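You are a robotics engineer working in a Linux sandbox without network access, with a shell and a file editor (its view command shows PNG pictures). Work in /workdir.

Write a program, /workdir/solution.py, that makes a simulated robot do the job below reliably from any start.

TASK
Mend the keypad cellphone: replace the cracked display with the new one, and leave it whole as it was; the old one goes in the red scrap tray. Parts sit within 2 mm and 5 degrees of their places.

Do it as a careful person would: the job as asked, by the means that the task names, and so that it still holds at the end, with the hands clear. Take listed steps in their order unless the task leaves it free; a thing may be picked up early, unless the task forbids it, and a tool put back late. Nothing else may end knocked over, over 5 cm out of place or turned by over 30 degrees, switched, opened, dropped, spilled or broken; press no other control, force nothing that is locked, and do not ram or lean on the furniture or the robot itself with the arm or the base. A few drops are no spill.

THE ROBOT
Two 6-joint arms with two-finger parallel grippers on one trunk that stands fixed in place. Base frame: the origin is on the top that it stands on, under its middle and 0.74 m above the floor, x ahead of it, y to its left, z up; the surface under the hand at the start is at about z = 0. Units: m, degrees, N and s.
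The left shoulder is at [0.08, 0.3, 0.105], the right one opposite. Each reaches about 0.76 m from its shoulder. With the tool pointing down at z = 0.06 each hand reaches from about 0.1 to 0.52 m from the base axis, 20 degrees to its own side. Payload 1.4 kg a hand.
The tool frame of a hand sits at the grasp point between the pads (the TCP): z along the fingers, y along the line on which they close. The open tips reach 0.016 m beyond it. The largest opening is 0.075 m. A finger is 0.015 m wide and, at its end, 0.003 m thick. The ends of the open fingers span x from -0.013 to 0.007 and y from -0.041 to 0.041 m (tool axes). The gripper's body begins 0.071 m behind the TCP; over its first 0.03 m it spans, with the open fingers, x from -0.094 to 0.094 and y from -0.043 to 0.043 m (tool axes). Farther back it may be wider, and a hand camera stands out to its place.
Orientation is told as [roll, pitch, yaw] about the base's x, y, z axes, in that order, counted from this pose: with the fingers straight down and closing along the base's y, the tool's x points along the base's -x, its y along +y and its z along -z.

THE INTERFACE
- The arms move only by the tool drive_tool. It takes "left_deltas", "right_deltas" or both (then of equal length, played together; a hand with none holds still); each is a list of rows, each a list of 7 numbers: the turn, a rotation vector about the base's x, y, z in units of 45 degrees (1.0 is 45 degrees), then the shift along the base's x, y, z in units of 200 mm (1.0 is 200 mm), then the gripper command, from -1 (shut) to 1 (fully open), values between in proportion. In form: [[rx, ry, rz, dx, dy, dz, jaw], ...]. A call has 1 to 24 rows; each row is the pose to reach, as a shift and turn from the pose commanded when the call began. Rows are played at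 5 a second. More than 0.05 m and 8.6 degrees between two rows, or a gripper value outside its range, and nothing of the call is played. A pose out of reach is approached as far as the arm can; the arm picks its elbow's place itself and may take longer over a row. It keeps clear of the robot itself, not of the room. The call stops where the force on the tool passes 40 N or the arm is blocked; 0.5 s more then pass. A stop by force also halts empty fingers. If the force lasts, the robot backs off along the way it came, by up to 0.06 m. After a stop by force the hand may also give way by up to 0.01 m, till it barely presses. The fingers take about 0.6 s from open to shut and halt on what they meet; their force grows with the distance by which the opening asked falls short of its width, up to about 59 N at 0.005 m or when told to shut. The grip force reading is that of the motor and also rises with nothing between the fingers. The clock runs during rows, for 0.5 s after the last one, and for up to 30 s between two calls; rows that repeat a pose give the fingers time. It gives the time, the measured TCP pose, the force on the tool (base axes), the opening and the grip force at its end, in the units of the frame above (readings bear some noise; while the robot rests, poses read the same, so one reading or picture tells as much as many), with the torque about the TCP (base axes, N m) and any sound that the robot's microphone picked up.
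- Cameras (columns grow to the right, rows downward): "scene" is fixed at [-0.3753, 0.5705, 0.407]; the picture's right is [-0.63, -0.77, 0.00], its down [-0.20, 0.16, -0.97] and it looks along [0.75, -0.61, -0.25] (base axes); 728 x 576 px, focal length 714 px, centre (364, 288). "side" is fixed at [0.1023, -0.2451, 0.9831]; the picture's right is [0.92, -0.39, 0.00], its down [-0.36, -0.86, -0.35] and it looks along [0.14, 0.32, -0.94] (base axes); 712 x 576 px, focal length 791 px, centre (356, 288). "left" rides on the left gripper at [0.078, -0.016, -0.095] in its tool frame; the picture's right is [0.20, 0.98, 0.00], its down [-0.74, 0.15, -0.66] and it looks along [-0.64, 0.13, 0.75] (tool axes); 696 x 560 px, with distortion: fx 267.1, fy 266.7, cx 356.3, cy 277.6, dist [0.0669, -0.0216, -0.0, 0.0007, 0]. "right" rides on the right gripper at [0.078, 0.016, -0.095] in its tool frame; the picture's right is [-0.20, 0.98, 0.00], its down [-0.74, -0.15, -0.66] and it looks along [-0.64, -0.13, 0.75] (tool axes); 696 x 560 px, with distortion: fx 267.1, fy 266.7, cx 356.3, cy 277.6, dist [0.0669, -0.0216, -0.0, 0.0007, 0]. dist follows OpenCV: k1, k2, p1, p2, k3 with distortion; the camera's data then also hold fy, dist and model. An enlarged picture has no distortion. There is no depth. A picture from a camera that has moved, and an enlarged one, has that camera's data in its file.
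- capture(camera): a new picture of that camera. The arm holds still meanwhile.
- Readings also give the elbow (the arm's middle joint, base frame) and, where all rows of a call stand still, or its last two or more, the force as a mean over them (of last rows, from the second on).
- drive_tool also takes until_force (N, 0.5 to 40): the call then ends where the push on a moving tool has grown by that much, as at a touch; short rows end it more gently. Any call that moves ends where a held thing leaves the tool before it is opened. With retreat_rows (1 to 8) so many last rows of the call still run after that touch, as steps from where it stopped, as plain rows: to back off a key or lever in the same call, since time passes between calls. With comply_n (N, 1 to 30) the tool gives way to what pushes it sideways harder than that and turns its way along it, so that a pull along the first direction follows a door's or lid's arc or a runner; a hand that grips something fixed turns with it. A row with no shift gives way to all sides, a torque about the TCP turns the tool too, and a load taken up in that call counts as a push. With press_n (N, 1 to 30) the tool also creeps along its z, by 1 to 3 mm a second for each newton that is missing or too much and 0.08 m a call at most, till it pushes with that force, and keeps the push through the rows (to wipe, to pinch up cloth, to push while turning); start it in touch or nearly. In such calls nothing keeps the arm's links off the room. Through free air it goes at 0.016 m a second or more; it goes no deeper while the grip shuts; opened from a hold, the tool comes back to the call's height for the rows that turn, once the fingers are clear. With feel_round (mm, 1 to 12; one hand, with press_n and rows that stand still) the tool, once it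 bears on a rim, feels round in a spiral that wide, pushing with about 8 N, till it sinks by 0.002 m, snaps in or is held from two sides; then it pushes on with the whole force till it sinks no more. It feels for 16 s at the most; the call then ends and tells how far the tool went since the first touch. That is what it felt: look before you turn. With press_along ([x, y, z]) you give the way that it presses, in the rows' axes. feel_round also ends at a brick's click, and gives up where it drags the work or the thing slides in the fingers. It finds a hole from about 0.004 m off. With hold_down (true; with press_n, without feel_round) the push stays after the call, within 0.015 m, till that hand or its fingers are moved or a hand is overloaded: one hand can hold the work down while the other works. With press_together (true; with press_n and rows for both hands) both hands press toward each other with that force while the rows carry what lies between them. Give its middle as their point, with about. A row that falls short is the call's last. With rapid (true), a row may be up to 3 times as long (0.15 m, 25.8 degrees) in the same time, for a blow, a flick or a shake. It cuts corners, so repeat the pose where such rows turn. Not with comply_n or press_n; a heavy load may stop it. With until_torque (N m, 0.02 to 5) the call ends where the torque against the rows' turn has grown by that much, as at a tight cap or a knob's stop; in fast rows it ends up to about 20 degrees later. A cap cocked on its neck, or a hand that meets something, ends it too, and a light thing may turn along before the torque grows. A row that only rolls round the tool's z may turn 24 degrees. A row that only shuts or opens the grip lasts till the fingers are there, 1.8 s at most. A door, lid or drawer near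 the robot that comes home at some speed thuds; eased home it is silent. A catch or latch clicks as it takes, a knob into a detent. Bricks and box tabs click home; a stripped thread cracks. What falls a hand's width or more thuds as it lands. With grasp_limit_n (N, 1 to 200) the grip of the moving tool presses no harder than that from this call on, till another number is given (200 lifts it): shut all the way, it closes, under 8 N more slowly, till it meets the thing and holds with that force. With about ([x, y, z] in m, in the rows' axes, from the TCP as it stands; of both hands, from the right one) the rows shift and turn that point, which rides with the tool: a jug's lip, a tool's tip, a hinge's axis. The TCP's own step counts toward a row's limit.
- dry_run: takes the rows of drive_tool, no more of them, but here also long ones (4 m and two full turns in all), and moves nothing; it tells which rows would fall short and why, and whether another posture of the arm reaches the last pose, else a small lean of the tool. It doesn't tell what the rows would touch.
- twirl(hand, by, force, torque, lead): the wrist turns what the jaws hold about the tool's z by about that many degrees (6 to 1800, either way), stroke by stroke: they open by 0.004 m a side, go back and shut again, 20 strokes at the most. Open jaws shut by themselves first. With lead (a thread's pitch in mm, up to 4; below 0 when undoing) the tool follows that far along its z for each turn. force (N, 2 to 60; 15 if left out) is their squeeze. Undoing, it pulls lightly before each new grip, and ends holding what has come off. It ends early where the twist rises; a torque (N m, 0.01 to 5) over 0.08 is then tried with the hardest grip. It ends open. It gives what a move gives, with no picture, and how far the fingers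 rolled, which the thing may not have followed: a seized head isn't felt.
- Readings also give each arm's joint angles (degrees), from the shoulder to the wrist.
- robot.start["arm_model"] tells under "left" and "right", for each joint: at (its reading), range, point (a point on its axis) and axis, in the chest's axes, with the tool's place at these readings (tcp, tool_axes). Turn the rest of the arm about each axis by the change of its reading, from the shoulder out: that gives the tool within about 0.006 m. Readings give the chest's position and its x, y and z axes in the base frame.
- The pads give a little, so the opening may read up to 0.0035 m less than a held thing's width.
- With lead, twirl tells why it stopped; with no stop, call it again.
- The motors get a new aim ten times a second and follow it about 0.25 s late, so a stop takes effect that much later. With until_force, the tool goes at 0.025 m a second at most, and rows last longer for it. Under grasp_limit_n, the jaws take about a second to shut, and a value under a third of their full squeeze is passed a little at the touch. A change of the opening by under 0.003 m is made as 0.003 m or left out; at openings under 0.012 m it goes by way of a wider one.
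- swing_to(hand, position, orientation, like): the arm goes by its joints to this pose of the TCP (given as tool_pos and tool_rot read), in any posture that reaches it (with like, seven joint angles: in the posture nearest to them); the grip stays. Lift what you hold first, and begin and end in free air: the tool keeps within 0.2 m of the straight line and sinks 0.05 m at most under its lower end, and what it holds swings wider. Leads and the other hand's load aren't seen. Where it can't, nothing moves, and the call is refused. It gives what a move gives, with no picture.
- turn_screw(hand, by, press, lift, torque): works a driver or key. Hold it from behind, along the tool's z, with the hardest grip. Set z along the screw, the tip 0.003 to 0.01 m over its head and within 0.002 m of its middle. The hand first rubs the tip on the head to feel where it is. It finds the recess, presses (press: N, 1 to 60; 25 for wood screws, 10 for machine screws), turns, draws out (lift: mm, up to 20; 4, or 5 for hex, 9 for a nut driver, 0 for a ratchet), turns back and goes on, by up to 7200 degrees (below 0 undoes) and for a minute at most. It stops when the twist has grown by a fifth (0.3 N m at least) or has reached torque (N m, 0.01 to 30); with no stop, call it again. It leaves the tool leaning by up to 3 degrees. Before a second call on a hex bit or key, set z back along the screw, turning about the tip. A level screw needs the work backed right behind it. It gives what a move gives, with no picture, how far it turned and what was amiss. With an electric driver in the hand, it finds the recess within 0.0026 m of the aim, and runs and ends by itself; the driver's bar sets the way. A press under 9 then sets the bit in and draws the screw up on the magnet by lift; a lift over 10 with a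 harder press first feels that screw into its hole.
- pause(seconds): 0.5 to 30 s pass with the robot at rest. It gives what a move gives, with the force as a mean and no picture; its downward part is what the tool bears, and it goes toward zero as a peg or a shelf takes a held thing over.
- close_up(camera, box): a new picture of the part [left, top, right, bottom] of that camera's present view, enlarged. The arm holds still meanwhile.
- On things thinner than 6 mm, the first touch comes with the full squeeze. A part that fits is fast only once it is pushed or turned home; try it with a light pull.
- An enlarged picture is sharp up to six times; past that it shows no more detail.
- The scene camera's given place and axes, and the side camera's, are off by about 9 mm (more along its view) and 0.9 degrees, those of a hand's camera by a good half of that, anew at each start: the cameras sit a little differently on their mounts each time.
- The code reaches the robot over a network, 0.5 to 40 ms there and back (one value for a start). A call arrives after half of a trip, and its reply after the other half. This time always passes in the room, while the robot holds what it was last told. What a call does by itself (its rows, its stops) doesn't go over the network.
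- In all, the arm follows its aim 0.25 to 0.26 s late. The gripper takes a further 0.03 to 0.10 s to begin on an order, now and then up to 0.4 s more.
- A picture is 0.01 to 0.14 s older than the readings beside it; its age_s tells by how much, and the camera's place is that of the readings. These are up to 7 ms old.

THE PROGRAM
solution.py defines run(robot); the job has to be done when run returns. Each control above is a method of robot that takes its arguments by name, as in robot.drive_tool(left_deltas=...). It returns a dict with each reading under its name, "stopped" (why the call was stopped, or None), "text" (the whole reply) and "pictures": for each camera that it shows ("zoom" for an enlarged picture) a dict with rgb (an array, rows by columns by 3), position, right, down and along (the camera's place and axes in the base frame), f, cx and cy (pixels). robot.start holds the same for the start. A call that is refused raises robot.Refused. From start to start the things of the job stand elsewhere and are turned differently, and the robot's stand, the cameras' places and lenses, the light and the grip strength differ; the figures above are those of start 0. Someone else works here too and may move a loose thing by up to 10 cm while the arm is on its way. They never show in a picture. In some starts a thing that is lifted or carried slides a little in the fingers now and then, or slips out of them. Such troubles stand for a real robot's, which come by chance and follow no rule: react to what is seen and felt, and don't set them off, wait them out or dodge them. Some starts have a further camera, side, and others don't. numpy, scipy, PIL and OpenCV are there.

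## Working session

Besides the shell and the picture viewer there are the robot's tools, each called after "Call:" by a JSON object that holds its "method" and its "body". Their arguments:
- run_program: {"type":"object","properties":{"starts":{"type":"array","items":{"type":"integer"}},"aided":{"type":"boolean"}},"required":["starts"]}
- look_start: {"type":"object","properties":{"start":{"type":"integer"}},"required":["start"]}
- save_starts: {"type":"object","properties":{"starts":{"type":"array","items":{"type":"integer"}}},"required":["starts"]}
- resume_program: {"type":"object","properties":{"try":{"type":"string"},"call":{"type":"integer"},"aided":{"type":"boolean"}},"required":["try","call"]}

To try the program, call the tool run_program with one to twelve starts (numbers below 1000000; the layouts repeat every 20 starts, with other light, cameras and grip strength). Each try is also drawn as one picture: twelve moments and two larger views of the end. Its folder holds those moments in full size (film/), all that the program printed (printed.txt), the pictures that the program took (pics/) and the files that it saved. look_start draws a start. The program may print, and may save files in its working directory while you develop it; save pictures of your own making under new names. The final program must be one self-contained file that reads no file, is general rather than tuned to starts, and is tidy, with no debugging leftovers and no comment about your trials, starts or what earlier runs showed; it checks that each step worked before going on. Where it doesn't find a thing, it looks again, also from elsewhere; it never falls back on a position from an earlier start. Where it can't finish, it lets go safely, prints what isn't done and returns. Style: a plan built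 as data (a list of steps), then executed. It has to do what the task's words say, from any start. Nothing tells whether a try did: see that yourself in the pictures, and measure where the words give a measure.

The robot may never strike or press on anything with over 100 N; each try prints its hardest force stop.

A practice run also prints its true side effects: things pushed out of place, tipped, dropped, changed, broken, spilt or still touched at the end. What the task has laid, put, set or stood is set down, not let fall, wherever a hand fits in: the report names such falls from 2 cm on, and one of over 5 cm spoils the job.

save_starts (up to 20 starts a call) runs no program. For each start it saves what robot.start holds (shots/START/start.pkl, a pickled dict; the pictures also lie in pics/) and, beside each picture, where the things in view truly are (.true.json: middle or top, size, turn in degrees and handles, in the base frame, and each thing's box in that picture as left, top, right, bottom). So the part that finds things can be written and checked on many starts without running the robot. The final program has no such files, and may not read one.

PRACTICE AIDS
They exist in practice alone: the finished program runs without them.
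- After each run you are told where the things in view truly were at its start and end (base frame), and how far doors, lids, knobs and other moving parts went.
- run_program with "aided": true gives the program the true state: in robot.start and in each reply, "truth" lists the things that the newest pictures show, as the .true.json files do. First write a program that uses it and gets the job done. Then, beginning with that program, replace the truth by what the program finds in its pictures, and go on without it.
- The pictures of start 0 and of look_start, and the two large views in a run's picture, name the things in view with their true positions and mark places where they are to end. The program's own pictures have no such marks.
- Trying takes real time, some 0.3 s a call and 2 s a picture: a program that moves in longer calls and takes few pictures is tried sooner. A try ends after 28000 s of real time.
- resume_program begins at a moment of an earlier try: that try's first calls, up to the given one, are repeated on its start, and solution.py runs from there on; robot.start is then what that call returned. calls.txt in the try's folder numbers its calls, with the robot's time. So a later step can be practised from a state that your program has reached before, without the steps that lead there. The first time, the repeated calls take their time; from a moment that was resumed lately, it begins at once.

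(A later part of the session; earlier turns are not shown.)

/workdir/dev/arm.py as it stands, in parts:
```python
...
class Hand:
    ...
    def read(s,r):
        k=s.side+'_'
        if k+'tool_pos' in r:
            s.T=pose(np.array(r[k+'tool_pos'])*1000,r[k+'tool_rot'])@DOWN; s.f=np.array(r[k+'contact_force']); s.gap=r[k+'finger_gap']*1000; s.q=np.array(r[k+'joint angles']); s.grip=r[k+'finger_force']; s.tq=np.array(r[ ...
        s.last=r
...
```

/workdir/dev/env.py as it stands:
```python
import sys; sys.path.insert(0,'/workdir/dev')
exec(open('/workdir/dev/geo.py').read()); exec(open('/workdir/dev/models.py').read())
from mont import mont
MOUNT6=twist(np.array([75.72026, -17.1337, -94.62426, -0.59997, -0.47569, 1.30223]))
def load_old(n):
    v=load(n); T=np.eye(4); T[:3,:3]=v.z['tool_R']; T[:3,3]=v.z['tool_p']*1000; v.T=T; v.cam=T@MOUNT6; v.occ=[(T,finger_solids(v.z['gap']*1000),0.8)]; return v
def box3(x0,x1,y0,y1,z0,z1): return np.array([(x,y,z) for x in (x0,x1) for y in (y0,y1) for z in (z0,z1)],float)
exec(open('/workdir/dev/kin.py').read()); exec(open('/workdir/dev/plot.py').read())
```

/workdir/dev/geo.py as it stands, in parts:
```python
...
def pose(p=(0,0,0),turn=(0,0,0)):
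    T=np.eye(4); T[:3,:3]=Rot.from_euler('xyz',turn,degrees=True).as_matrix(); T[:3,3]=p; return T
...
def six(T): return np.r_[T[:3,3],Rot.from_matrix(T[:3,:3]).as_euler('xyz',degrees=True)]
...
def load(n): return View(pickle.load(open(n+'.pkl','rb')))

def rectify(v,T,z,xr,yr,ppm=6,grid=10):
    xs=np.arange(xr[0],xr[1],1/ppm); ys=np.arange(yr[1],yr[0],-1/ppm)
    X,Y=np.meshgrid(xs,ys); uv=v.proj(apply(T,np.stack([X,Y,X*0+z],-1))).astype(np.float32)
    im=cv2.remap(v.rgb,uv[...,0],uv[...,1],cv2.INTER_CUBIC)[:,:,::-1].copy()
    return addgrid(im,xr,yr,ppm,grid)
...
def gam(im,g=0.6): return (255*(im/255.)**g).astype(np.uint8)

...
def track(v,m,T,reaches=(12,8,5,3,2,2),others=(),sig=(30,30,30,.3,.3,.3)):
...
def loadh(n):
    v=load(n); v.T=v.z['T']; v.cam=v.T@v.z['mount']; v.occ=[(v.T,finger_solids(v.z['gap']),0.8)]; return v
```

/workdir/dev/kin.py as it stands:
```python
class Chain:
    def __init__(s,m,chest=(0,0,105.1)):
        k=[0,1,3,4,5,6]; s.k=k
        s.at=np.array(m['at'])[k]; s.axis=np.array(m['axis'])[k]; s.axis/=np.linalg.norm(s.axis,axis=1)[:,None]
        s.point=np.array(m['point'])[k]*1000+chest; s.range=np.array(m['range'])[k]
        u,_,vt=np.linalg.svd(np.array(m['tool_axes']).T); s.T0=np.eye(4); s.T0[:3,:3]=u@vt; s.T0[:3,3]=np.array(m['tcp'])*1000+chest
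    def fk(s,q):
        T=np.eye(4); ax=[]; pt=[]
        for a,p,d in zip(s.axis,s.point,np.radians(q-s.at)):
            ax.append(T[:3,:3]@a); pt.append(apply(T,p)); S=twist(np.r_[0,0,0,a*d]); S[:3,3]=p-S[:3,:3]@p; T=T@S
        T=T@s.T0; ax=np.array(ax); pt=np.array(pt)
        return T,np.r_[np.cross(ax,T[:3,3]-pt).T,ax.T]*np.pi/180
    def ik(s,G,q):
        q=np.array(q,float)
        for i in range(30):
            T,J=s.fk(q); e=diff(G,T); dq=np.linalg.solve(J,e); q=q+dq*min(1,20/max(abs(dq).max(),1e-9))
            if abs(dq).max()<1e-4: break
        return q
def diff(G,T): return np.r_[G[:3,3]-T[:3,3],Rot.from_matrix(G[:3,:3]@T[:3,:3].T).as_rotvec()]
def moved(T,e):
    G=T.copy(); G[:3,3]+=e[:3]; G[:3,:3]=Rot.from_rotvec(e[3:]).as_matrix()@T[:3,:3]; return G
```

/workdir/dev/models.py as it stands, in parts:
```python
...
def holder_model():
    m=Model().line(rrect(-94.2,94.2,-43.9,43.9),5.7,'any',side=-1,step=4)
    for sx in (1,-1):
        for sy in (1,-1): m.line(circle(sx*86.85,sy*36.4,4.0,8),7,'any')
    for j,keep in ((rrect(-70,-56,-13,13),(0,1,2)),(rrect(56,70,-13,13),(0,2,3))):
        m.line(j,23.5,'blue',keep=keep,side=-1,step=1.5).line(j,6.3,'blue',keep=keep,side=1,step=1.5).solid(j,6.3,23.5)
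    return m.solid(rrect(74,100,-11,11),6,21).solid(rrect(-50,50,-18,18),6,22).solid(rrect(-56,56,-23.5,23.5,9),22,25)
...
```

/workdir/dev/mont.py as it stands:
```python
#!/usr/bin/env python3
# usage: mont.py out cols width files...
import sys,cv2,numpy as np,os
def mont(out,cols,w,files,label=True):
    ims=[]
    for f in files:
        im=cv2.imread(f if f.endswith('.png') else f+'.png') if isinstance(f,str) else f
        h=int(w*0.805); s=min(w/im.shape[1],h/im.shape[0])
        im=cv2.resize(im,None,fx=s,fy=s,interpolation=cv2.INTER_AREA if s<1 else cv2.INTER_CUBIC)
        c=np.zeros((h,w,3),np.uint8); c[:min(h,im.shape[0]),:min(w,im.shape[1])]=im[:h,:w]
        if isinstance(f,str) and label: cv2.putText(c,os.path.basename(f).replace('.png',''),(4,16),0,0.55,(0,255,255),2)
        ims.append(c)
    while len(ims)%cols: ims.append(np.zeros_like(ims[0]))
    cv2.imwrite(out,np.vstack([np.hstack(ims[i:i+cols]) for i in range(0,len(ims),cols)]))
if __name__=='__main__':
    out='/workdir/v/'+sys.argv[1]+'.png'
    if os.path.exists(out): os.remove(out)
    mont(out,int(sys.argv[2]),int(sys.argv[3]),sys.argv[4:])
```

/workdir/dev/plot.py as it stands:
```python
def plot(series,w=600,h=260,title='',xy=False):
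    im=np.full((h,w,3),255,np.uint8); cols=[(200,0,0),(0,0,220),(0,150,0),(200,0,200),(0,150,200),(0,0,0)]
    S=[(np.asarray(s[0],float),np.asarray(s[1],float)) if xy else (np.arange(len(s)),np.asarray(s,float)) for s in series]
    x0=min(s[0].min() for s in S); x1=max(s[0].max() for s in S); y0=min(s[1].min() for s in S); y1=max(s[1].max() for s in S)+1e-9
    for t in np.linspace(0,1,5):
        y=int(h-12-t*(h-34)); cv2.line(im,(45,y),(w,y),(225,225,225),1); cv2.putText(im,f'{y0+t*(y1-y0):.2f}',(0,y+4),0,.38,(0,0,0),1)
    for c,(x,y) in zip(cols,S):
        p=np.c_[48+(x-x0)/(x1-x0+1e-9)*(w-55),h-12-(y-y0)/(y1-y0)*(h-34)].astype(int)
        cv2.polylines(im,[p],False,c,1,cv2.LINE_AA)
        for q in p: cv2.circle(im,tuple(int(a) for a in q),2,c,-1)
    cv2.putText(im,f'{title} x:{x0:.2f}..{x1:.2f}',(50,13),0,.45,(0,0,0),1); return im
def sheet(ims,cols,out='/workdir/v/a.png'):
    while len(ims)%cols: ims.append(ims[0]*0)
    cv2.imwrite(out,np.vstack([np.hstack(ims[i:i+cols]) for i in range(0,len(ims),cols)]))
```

View /workdir/v/a.png

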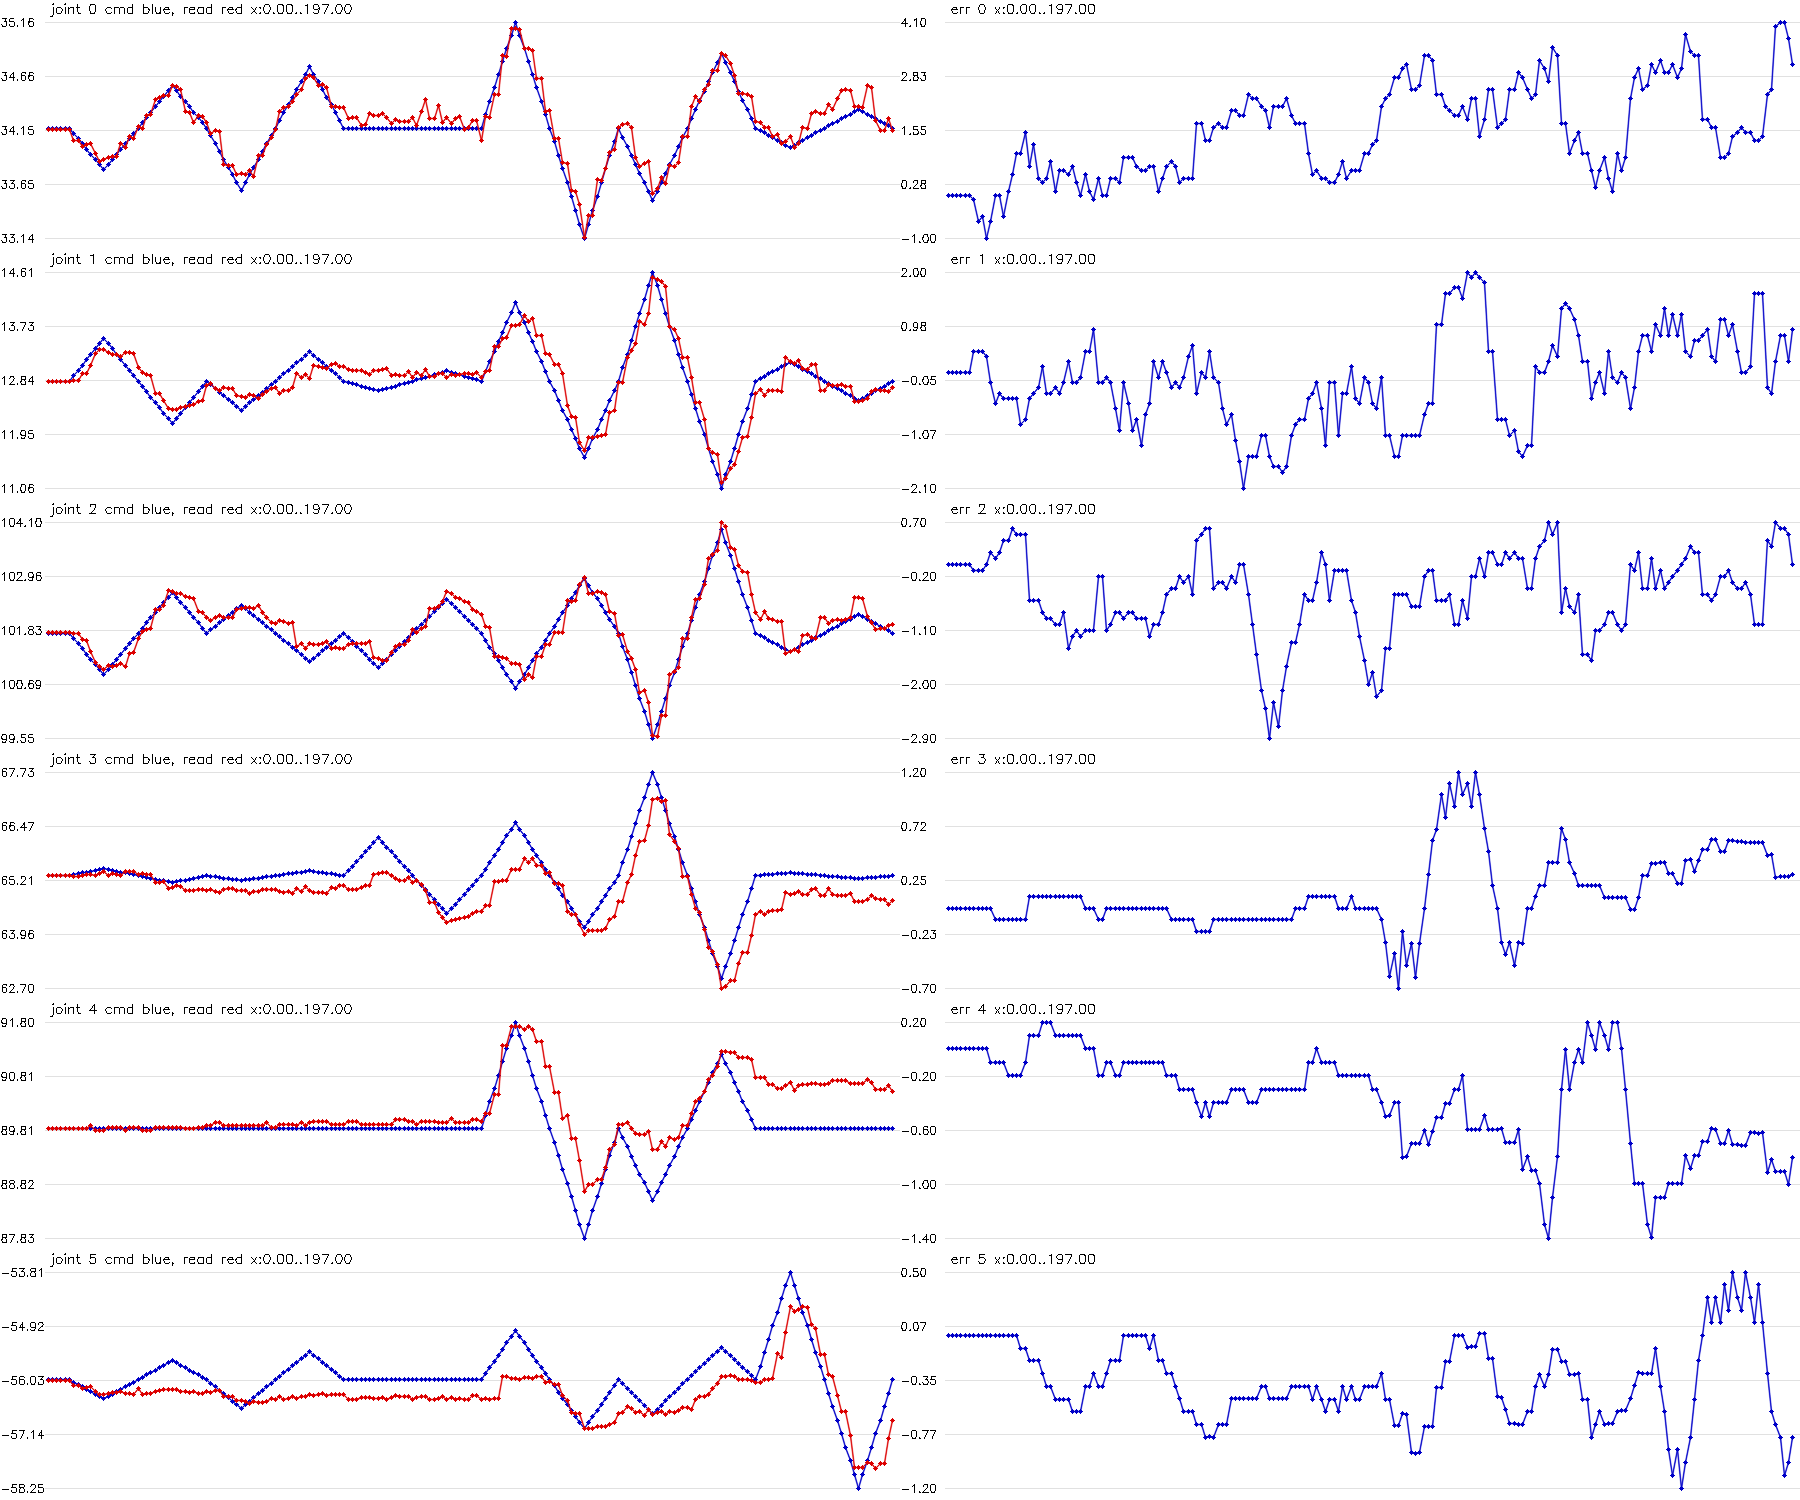

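```bash
cd /workdir; cat > /tmp/a.py <<'EOF'
exec(open('/workdir/dev/env.py').read())
st=pickle.load(open('shots/6/start.pkl','rb')); C=Chain(st['arm_model']['left'])
log=pickle.load(open('runs/009_start6/log.pkl','rb'))
pt=log[0][6]
for k,(tag,rows,T0,T1,qr,f,t) in enumerate(log):
    r=rows[-1]
    if 38<=k<104 or 166<k<185: print(k,tag,np.r_[r[3:6]*200,r[:3]*45][int(tag[2])].round(1),(diff(T1,T0)*[1,1,1,57.3,57.3,57.3]).round(1),qr[C.k],f,round(t-pt,2))
    pt=t
EOF
python3 /tmp/a.py
```

```text
38 ax1 0.5 [ 0.4  0.4  0.1 -0.   0.   0.1] [ 34.1  12.7 102.1  65.   89.9 -56.3] [-2.9  1.6 -0.8] 0.9
39 ax1 0.5 [ 0.   0.   0.2 -0.  -0.1  0. ] [ 34.1  12.7 102.1  65.   89.9 -56.3] [ 0.3 -1.2  0.8] 0.9
40 ax1 0.5 [-0.1  0.1  0.   0.   0.   0. ] [ 34.1  12.7 102.1  65.   89.9 -56.3] [-0.7 -0.7  0.2] 1.0
41 ax1 0.5 [ 0.6  1.4 -0.1  0.   0.1  0.2] [ 33.8  12.7 102.2  65.   89.9 -56.4] [ 2.3 -1.6  0.8] 0.9
42 ax1 0.5 [0.  0.1 0.1 0.  0.  0. ] [ 33.8  12.7 102.1  65.   89.9 -56.4] [-0.2 -0.5 -0.6] 0.9
43 ax1 0.5 [0. 0. 0. 0. 0. 0.] [ 33.8  12.7 102.1  65.   89.9 -56.4] [ 1.1 -0.7 -1.3] 0.9
44 ax1 0.5 [-0.2  0.7 -0.1  0.   0.   0. ] [ 33.8  12.6 102.3  65.   89.9 -56.5] [ 3.  -2.7  0.1] 0.9
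45 ax1 0.5 [-0.1  0.   0.   0.   0.   0. ] [ 33.8  12.5 102.3  65.   89.9 -56.5] [ 3.4 -2.8 -0.2] 1.0
46 ax1 -0.5 [0.  0.1 0.  0.  0.  0. ] [ 33.8  12.5 102.3  65.   89.9 -56.5] [ 2.5 -2.4 -0.3] 0.9
47 ax1 -0.5 [ 0.1 -0.3 -0.3  0.   0.  -0.1] [ 33.8  12.6 102.3  65.   89.9 -56.5] [ 0.3 -0.2 -0.5] 0.9
48 ax1 -0.5 [ 0.   0.3  0.2 -0.  -0.   0.1] [ 33.8  12.6 102.3  65.   89.9 -56.5] [ 1.1 -1.7  0.7] 0.9
49 ax1 -0.5 [-0.6 -0.8  0.  -0.   0.  -0.2] [ 33.9  12.6 102.3  65.   89.9 -56.5] [-0.5 -0.8 -0.9] 0.9
50 ax1 -0.5 [ 0.3 -0.2  0.2  0.   0.   0. ] [ 33.9  12.6 102.2  65.   89.9 -56.5] [-0.9  1.1 -1.1] 1.0
51 ax1 -0.5 [ 0.3 -0.7  0.3 -0.  -0.1 -0.1] [ 34.   12.6 102.1  65.   89.9 -56.4] [-1.2  0.7 -0.3] 0.9
52 ax1 -0.5 [ 0.1 -0.8  0.1 -0.1  0.  -0. ] [ 34.1  12.6 102.   65.   89.9 -56.4] [-1.9  0.4 -1.3] 0.9
53 ax1 -0.5 [-0.1 -0.4  0.  -0.   0.  -0.1] [ 34.2  12.7 102.   65.   89.9 -56.4] [-2.4  1.7  0.7] 0.9
54 ax1 -0.5 [-0.4 -0.6  0.2 -0.  -0.1 -0.1] [ 34.3  12.6 102.   65.   89.9 -56.4] [1.  0.7 1.2] 1.0
55 ax1 -0.5 [ 0.1 -0.3 -0.1 -0.   0.  -0.1] [ 34.4  12.7 102.   65.   89.9 -56.4] [-2.8  3.6 -0.7] 0.9
56 ax1 -0.5 [ 0.  -0.1  0.1  0.   0.   0. ] [ 34.4  12.7 102.   65.   89.9 -56.4] [-2.4  2.4 -0.8] 0.9
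57 ax1 -0.5 [ 0.  -0.3 -0.3  0.   0.   0. ] [ 34.4  12.7 101.9  65.   89.9 -56.4] [-1.8  3.  -0.8] 0.9
58 ax1 -0.5 [ 1.3 -1.4  0.9 -0.1 -0.1 -0.1] [ 34.5  12.9 101.5  65.   89.9 -56.4] [-2.5  2.1 -0.8] 0.9
59 ax1 -0.5 [ 0.  -0.1  0.1 -0.  -0.1  0. ] [ 34.5  12.9 101.5  65.   89.9 -56.4] [-2.5  2.8  0. ] 1.0
60 ax1 -0.5 [-0.4 -0.6  0.1  0.   0.1 -0.1] [ 34.7  12.9 101.5  65.   89.9 -56.4] [-2.8  2.   0.1] 0.9
61 ax1 -0.5 [ 0.   0.   0.  -0.  -0.1  0. ] [ 34.7  12.9 101.5  65.   89.9 -56.4] [-3.4  2.8 -1. ] 0.9
62 ax1 0.5 [ 0.3  0.  -1.   0.1  0.1 -0. ] [ 34.6  13.1 101.5  65.   89.9 -56.4] [-2.4  2.5 -1.3] 0.9
63 ax1 0.5 [ 0.1  0.4  0.1 -0.  -0.   0.1] [ 34.6  13.  101.5  65.   89.9 -56.4] [0.6 0.3 1.2] 0.9
64 ax1 0.5 [-0.1  0.   0.   0.   0.   0. ] [ 34.6  13.  101.5  65.   89.9 -56.4] [ 0.3 -0.3  0. ] 1.0
65 ax1 0.5 [ 0.   0.2 -0.1  0.   0.   0. ] [ 34.5  13.  101.5  65.   89.9 -56.4] [ 0.1 -1.1  0.4] 0.9
66 ax1 0.5 [0.4 0.7 0.2 0.  0.1 0.2] [ 34.4  13.  101.5  65.   89.9 -56.4] [-0.8  0.5  0. ] 0.9
67 ax1 0.5 [ 0.   0.  -0.1  0.   0.   0. ] [ 34.3  13.1 101.5  65.   89.9 -56.4] [0.  0.8 0.2] 0.9
68 ax1 0.5 [-0.1  0.1  0.3  0.   0.   0. ] [ 34.3  13.  101.5  65.   89.9 -56.4] [ 0.5 -0.1 -0.5] 1.0
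69 ax1 0.5 [0. 0. 0. 0. 0. 0.] [ 34.3  13.  101.5  65.   89.9 -56.4] [ 0.   0.2 -1.7] 0.9
70 ax2 0.5 [ 0.5  0.6  0.  -0.  -0.1  0. ] [ 34.2  13.  101.5  65.   89.9 -56.4] [-0.3 -0.3 -0.4] 0.9
71 ax2 0.5 [-0.1  0.   0.   0.   0.   0. ] [ 34.3  13.  101.5  65.   89.9 -56.4] [ 0.4  0.  -1. ] 0.9
72 ax2 0.5 [0. 0. 0. 0. 0. 0.] [ 34.2  13.  101.5  65.   89.9 -56.4] [ 0.6  0.  -0.8] 0.9
73 ax2 0.5 [-0.2  0.4 -0.1  0.   0.1  0.1] [ 34.2  13.  101.6  65.1  89.9 -56.4] [ 3.4 -2.3  0.7] 1.0
74 ax2 0.5 [-0.1  0.   0.2  0.   0.   0. ] [ 34.2  13.  101.5  65.1  89.9 -56.4] [-0.2 -0.3 -0.9] 0.9
75 ax2 0.5 [-0.4 -0.4  0.   0.  -0.  -0.1] [ 34.3  12.9 101.5  65.1  89.9 -56.4] [ 1.2 -0.5 -0.4] 0.9
76 ax2 0.5 [ 0.5 -0.2  1.1  0.   0.   0. ] [ 34.3  12.9 101.3  65.4  89.9 -56.4] [-0.1  0.4 -1.8] 0.9
77 ax2 0.5 [0.  0.  0.1 0.  0.  0. ] [ 34.3  12.9 101.3  65.4  90.  -56.4] [ 0.1 -0.4 -1.9] 1.0
78 ax2 -0.5 [ 0.  -0.1  0.1  0.   0.   0. ] [ 34.3  12.9 101.3  65.4  90.  -56.4] [ 0.3  0.7 -1.8] 0.9
79 ax2 -0.5 [ 0.2  0.1 -0.1  0.   0.   0. ] [ 34.3  12.9 101.3  65.3  90.  -56.4] [ 0.5 -1.3 -0.2] 0.9
80 ax2 -0.5 [-0.4  0.6 -0.1 -0.   0.   0.1] [ 34.2  12.9 101.4  65.3  90.  -56.4] [ 3.3 -1.8  0.2] 0.9
81 ax2 -0.5 [-0.2  0.2 -0.5  0.1 -0.  -0. ] [ 34.2  12.9 101.5  65.3  90.  -56.4] [ 2.  -1.5  0.3] 1.0
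82 ax2 -0.5 [ 0.   0.1 -0.2  0.   0.   0. ] [ 34.2  12.9 101.5  65.3  90.  -56.4] [ 2.4 -2.5  0.3] 0.9
83 ax2 -0.5 [0. 0. 0. 0. 0. 0.] [ 34.2  12.9 101.5  65.3  90.  -56.4] [ 1.4 -1.4  0.6] 0.9
84 ax2 -0.5 [-0.7  0.4 -0.6  0.1  0.2 -0. ] [ 34.2  12.9 101.7  65.3  90.  -56.4] [ 2.6 -2.   1. ] 0.9
85 ax2 -0.5 [-0.5  0.1 -0.5 -0.   0.  -0.1] [ 34.3  12.9 101.8  65.2  90.  -56.4] [ 2.1 -1.5  0.2] 0.9
86 ax2 -0.5 [ 0.1  0.2 -0.2  0.   0.1  0.1] [ 34.2  12.9 101.8  65.2  90.  -56.4] [ 0.2 -1.   0.1] 1.0
87 ax2 -0.5 [-0.2 -0.5  0.  -0.  -0.1 -0.1] [ 34.3  12.9 101.8  65.2  90.  -56.4] [ 1.1 -1.   1. ] 0.9
88 ax2 -0.5 [ 0.  -0.7 -0.7  0.  -0.  -0.1] [ 34.4  12.9 101.9  64.9  90.  -56.4] [ 0.9 -2.1  0.7] 0.9
89 ax2 -0.5 [-0.1  1.2 -1.1 -0.   0.   0.1] [ 34.3  12.9 102.2  64.8  90.  -56.4] [-0.7  0.2  0.7] 0.9
90 ax2 -0.5 [0. 0. 0. 0. 0. 0.] [ 34.3  12.9 102.2  64.8  90.  -56.4] [-0.4  0.5  0.7] 1.0
91 ax2 -0.5 [ 0.2 -1.  -0.5 -0.1 -0.1 -0.1] [ 34.4  12.9 102.3  64.5  90.  -56.4] [1.  0.4 1.2] 0.9
92 ax2 -0.5 [ 0.3  0.8 -0.5  0.   0.   0.2] [ 34.2  12.9 102.4  64.4  90.  -56.4] [ 0.5 -1.1  1.7] 0.9
93 ax2 -0.5 [-0.4  0.  -0.5 -0.  -0.  -0.1] [ 34.3  12.9 102.5  64.3  90.  -56.4] [ 1.  -1.2  1. ] 0.9
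94 ax2 0.5 [ 0.2  0.5  0.   0.1 -0.   0.1] [ 34.2  12.9 102.5  64.3  90.  -56.4] [ 0.9 -0.3 -0.6] 0.9
95 ax2 0.5 [ 0.  -0.6  0.3 -0.1  0.  -0.1] [ 34.3  12.9 102.4  64.4  90.  -56.4] [-1.9  1.6 -0.9] 1.0
96 ax2 0.5 [ 0.  -0.1  0.1  0.   0.   0. ] [ 34.3  12.9 102.4  64.4  90.  -56.4] [-1.4  0.2 -1.8] 0.9
97 ax2 0.5 [0.4 0.5 0.1 0.  0.  0.1] [ 34.2  12.9 102.4  64.4  90.  -56.4] [-2.4  1.5 -1.4] 0.9
98 ax2 0.5 [ 0.  -0.1  0.1  0.   0.   0. ] [ 34.2  12.9 102.4  64.4  90.  -56.4] [-1.2  1.4 -1.4] 0.9
99 ax2 0.5 [ 0.2 -0.4  0.7 -0.  -0.1  0. ] [ 34.2  12.9 102.3  64.4  90.  -56.4] [-1.4  0.2 -1. ] 0.9
100 ax2 0.5 [ 0.1 -0.1  0.1  0.   0.   0. ] [ 34.2  12.9 102.3  64.4  90.  -56.4] [-1.1  0.7 -2. ] 1.0
101 ax2 0.5 [ 0.8  0.6  0.6 -0.1 -0.1  0.1] [ 34.1  12.9 102.2  64.5  90.  -56.4] [-1.5  0.2 -2.1] 0.9
102 ax3 0.3 [ 0.2 -1.1  0.7  0.1 -0.1 -0.2] [ 34.3  13.  101.8  64.7  90.2 -56.4] [-3.2  1.5 -0.7] 0.9
103 ax3 0.3 [0.1 0.  0.  0.  0.  0. ] [ 34.3  13.  101.8  64.7  90.2 -56.4] [-2.1  1.5 -1.1] 0.9
167 ax5 0.3 [-0.3  0.5 -0.3  0.  -0.   0.1] [ 34.1  12.6 102.1  64.4  90.7 -56.1] [ 0.3 -1.1  0.9] 0.9
168 ax5 0.3 [ 0.  -0.5  0.1 -0.1  0.1  0. ] [ 34.2  12.7 102.1  64.5  90.7 -56. ] [-1.5  1.4 -0.3] 1.0
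169 ax5 0.3 [ 0.2  0.4  0.1 -0.   0.   0.1] [ 34.1  12.7 102.1  64.5  90.7 -56. ] [-1.3  0.6 -0.7] 0.9
170 ax5 0.3 [-0.3 -0.4  0.1 -0.1 -0.   0.5] [ 34.1  12.7 102.   64.5  90.6 -55.5] [-3.   2.3 -0.4] 0.9
171 ax5 0.3 [0.2 0.4 0.1 0.  0.  0. ] [ 34.1  12.7 102.   64.5  90.6 -55.5] [-1.9  0.6 -0.6] 0.9
172 ax5 0.3 [ 0.8 -0.7  0.1  0.2  0.2  0.5] [ 34.1  13.2 101.3  64.9  90.6 -55.1] [-4.1  1.7 -0.1] 1.0
173 ax5 0.3 [-0.4 -0.1  0.2  0.  -0.1  0.5] [ 34.1  13.1 101.4  64.9  90.7 -54.5] [ 0.9 -1.1  0.5] 0.9
174 ax5 -0.3 [-0.1  0.3 -0.1 -0.1  0.1  0. ] [ 34.   13.1 101.4  64.9  90.6 -54.6] [ 0.6 -1.4  0.7] 0.9
175 ax5 -0.3 [0.  0.  0.  0.1 0.  0. ] [ 34.   13.1 101.4  64.9  90.6 -54.6] [ 1.6 -1.3  0.5] 0.9
176 ax5 -0.3 [-1.5  0.1 -0.7  0.1  0.1 -0.1] [ 34.2  13.  101.7  64.9  90.7 -54.6] [ 3.6 -2.6  0.6] 0.9
177 ax5 -0.3 [0.  0.1 0.  0.  0.  0. ] [ 34.2  13.  101.7  64.9  90.7 -54.6] [ 2.4 -1.9  0.2] 1.0
178 ax5 -0.3 [-0.2 -0.5 -0.1  0.1  0.1 -0.5] [ 34.3  13.  101.7  64.9  90.7 -55. ] [ 1.8 -0.4 -1.4] 0.9
179 ax5 -0.3 [ 0.  -0.1  0.1  0.  -0.  -0.1] [ 34.3  13.  101.7  64.9  90.7 -55. ] [ 0.4 -0.7 -0.8] 0.9
180 ax5 -0.3 [-0.7  0.8  0.3 -0.1 -0.1 -0.5] [ 34.3  12.7 102.1  64.9  90.7 -55.5] [ 3.5 -1.9  0.5] 0.9
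181 ax5 -0.3 [0. 0. 0. 0. 0. 0.] [ 34.3  12.7 102.1  64.9  90.7 -55.5] [ 2.6 -2.3  0.4] 0.9
182 ax5 -0.3 [ 0.1 -0.3  0.1  0.1  0.1 -0.5] [ 34.4  12.7 102.   64.9  90.7 -55.9] [-1.2  0.4 -0.5] 1.0
183 ax5 -0.3 [ 0.4  0.2 -0.2 -0.  -0.1 -0. ] [ 34.3  12.7 102.   64.9  90.7 -56. ] [-2.8  1.6 -1.4] 0.9
184 ax5 -0.3 [ 0.1 -0.5 -0.1 -0.   0.  -0.5] [ 34.4  12.7 102.   64.9  90.7 -56.4] [-0.6  1.  -1.2] 0.9
```

```bash
cd /workdir; cat dev/t3.py | head -60; ls runs/007_start6 runs/006_start6 | tr '\n' ' '; cat > /tmp/a.py <<'EOF'
exec(open('/workdir/dev/env.py').read())
ims=[]
for n,z in (('runs/007_start6/d3',28.4),('runs/007_start6/c3',31.3),('runs/006_start6/b3',36.7)):
    v=loadh(n); H=pose((359.6,151,-2.2),(4.5,-2.5,-90.7))
    H,q=track(v,holder_model(),H,(30,20,12,8,5,3,2,2),v.occ,sig=(10,10,10,.02,.02,.02)); print(six(H),q)
    ims.append(gam(rectify(v,H,z,(-62,62),(-27,27),ppm=11),0.55))
cv2.imwrite('v/a.png',np.vstack(ims))
EOF
python3 /tmp/a.py
```

```text
import sys; sys.path.insert(0,'/workdir/dev')
from geo import *; from mont import mont
def fingers(p,gap):
    m=Model()
    for s in (1,-1):
        g=gap/2
        m.seg((6.5,s*(g+p['t0']),14),(6.5,s*(g+p['t1']),-8),(0,s,0),'dark',22)
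        m.seg((6.5,s*(g+p['t2']),-14),(6.5,s*(g+p['t3']),-26),(0,s,0),'dark',12)
        m.seg((5,s*(g+p['i0']),p['zt']),(-4,s*(g+p['i0']),p['zt']),(0,-s,0),'dark',9)
        m.seg((p['x1'],s*(g+p['i1']),14),(p['x2'],s*(g+p['i2']),-6),(0,-s,0),'dark',16)
        m.seg((6,s*(g+1.1),16),(6,s*(g+2.0),16),(0,0,1),'dark',4)
    return m
FP=dict(t0=2.9,t1=7,t2=9,t3=14,i0=0,zt=15.7,x1=-7.5,x2=-29,i1=0,i2=0)
if __name__=='__main__':
  par=FP; obs=[]
  for n in ['j75','j50','j35','j20']:
    v=load('runs/004_start6/'+n); T=np.eye(4); T[:3,:3]=v.z['tool_R']; T[:3,3]=v.z['tool_p']*1000
    print(six(inv(T)@v.cam))
    T2,q=track(v,fingers(par,v.z['gap']*1000),T,(30,20,12,8,5,3,2),sig=(5,5,5,.003,.003,.003)); print(six(inv(T)@T2),q['frac']); obs.append([v,n,T2]); v.T=T
  mk=lambda p:{o[1]:fingers(p,o[0].z['gap']*1000) for o in obs}
  from scipy.optimize import least_squares
  free=['t0','t1','t2','t3','zt','x1','x2','i2']; x=np.r_[untwist(inv(obs[0][0].T)@obs[0][2]),[par[k] for k in free]]
  for reach in (8,6,4,3,2,2):
    M=mk(par); ms=[measure(o[0],M[o[1]],o[0].T@twist(x[:6]),reach) for o in obs]
    def res(x):
        M=mk({**par,**dict(zip(free,x[6:]))})
        return np.concatenate([((o[0].proj(apply(o[0].T@twist(x[:6]),M[o[1]].P[i]))-tg)*n).sum(1)*w for o,(i,tg,n,w,off) in zip(obs,ms)]+[x[3:6]/0.01*.5,(x[6:]-[FP[k] for k in free])*.3])
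    s=least_squares(res,x,loss='cauchy',f_scale=.5,x_scale=[1,1,1,.01,.01,.01]+[1]*len(free)); x=s.x; par={**par,**dict(zip(free,x[6:]))}
  print(six(twist(x[:6])),{k:round(float(v),2) for k,v in par.items()},np.median(abs(s.fun)))
  M=mk(par); mont('v/a.png',2,700,[draw(o[0],[(M[o[1]],o[0].T@twist(x[:6]))]) for o in (obs[0],obs[3])])
runs/006_start6: b0.pkl b0.png b1.pkl b1.png b2.pkl b2.png b3.pkl b3.png b4.pkl b4.png b5.pkl b5.png b6.pkl b6.png bscene.pkl bscene.png bside.pkl bside.png calls.txt film film.png p01.pkl p01.png p02.pkl p02.png p03.pkl p03.png pics printed.txt solution.py  runs/007_start6: c0.pkl c0.png c1.pkl c1.png c2.pkl c2.png c3.pkl c3.png c4.pkl c4.png c5.pkl c5.png calls.txt cscene.pkl cscene.png cside.pkl cside.png d0.pkl d0.png d1.pkl d1.png d2.pkl d2.png d3.pkl d3.png d4.pkl d4.png d5.pkl d5.png dscene.pkl dscene.png dside.pkl dside.png film film.png grab16.pkl grab16.png grab3.pkl grab3.png p01.pkl p01.png p02.pkl p02.png p03.pkl p03.png p04.pkl p04.png p05.pkl p05.png p06.pkl p06.png p07.pkl p07.png p14.pkl p14.png p15.pkl p15.png p16.pkl p16.png p17.pkl p17.png p18.pkl p18.png p19.pkl p19.png p20.pkl p20.png pics printed.txt solution.py [358.86 150.78  -2.02   3.35  -2.07 -90.5 ] {'n': 210, 'frac': np.float64(0.8380952380952381), 'rms': np.float64(0.3669710874096922), 'sd': array([0.04, 0.02, 0.04, 0.08, 0.05, 0.02])}
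[358.97 150.68  -2.36   3.76  -1.65 -90.93] {'n': 206, 'frac': np.float64(0.7184466019417476), 'rms': np.float64(0.4153512829443292), 'sd': array([0.05, 0.03, 0.05, 0.1 , 0.06, 0.02])}
[358.77 151.14  -1.7    3.51  -1.84 -90.59] {'n': 215, 'frac': np.float64(0.786046511627907), 'rms': np.float64(0.3555191620600548), 'sd': array([0.04, 0.02, 0.05, 0.1 , 0.06, 0.02])}
```

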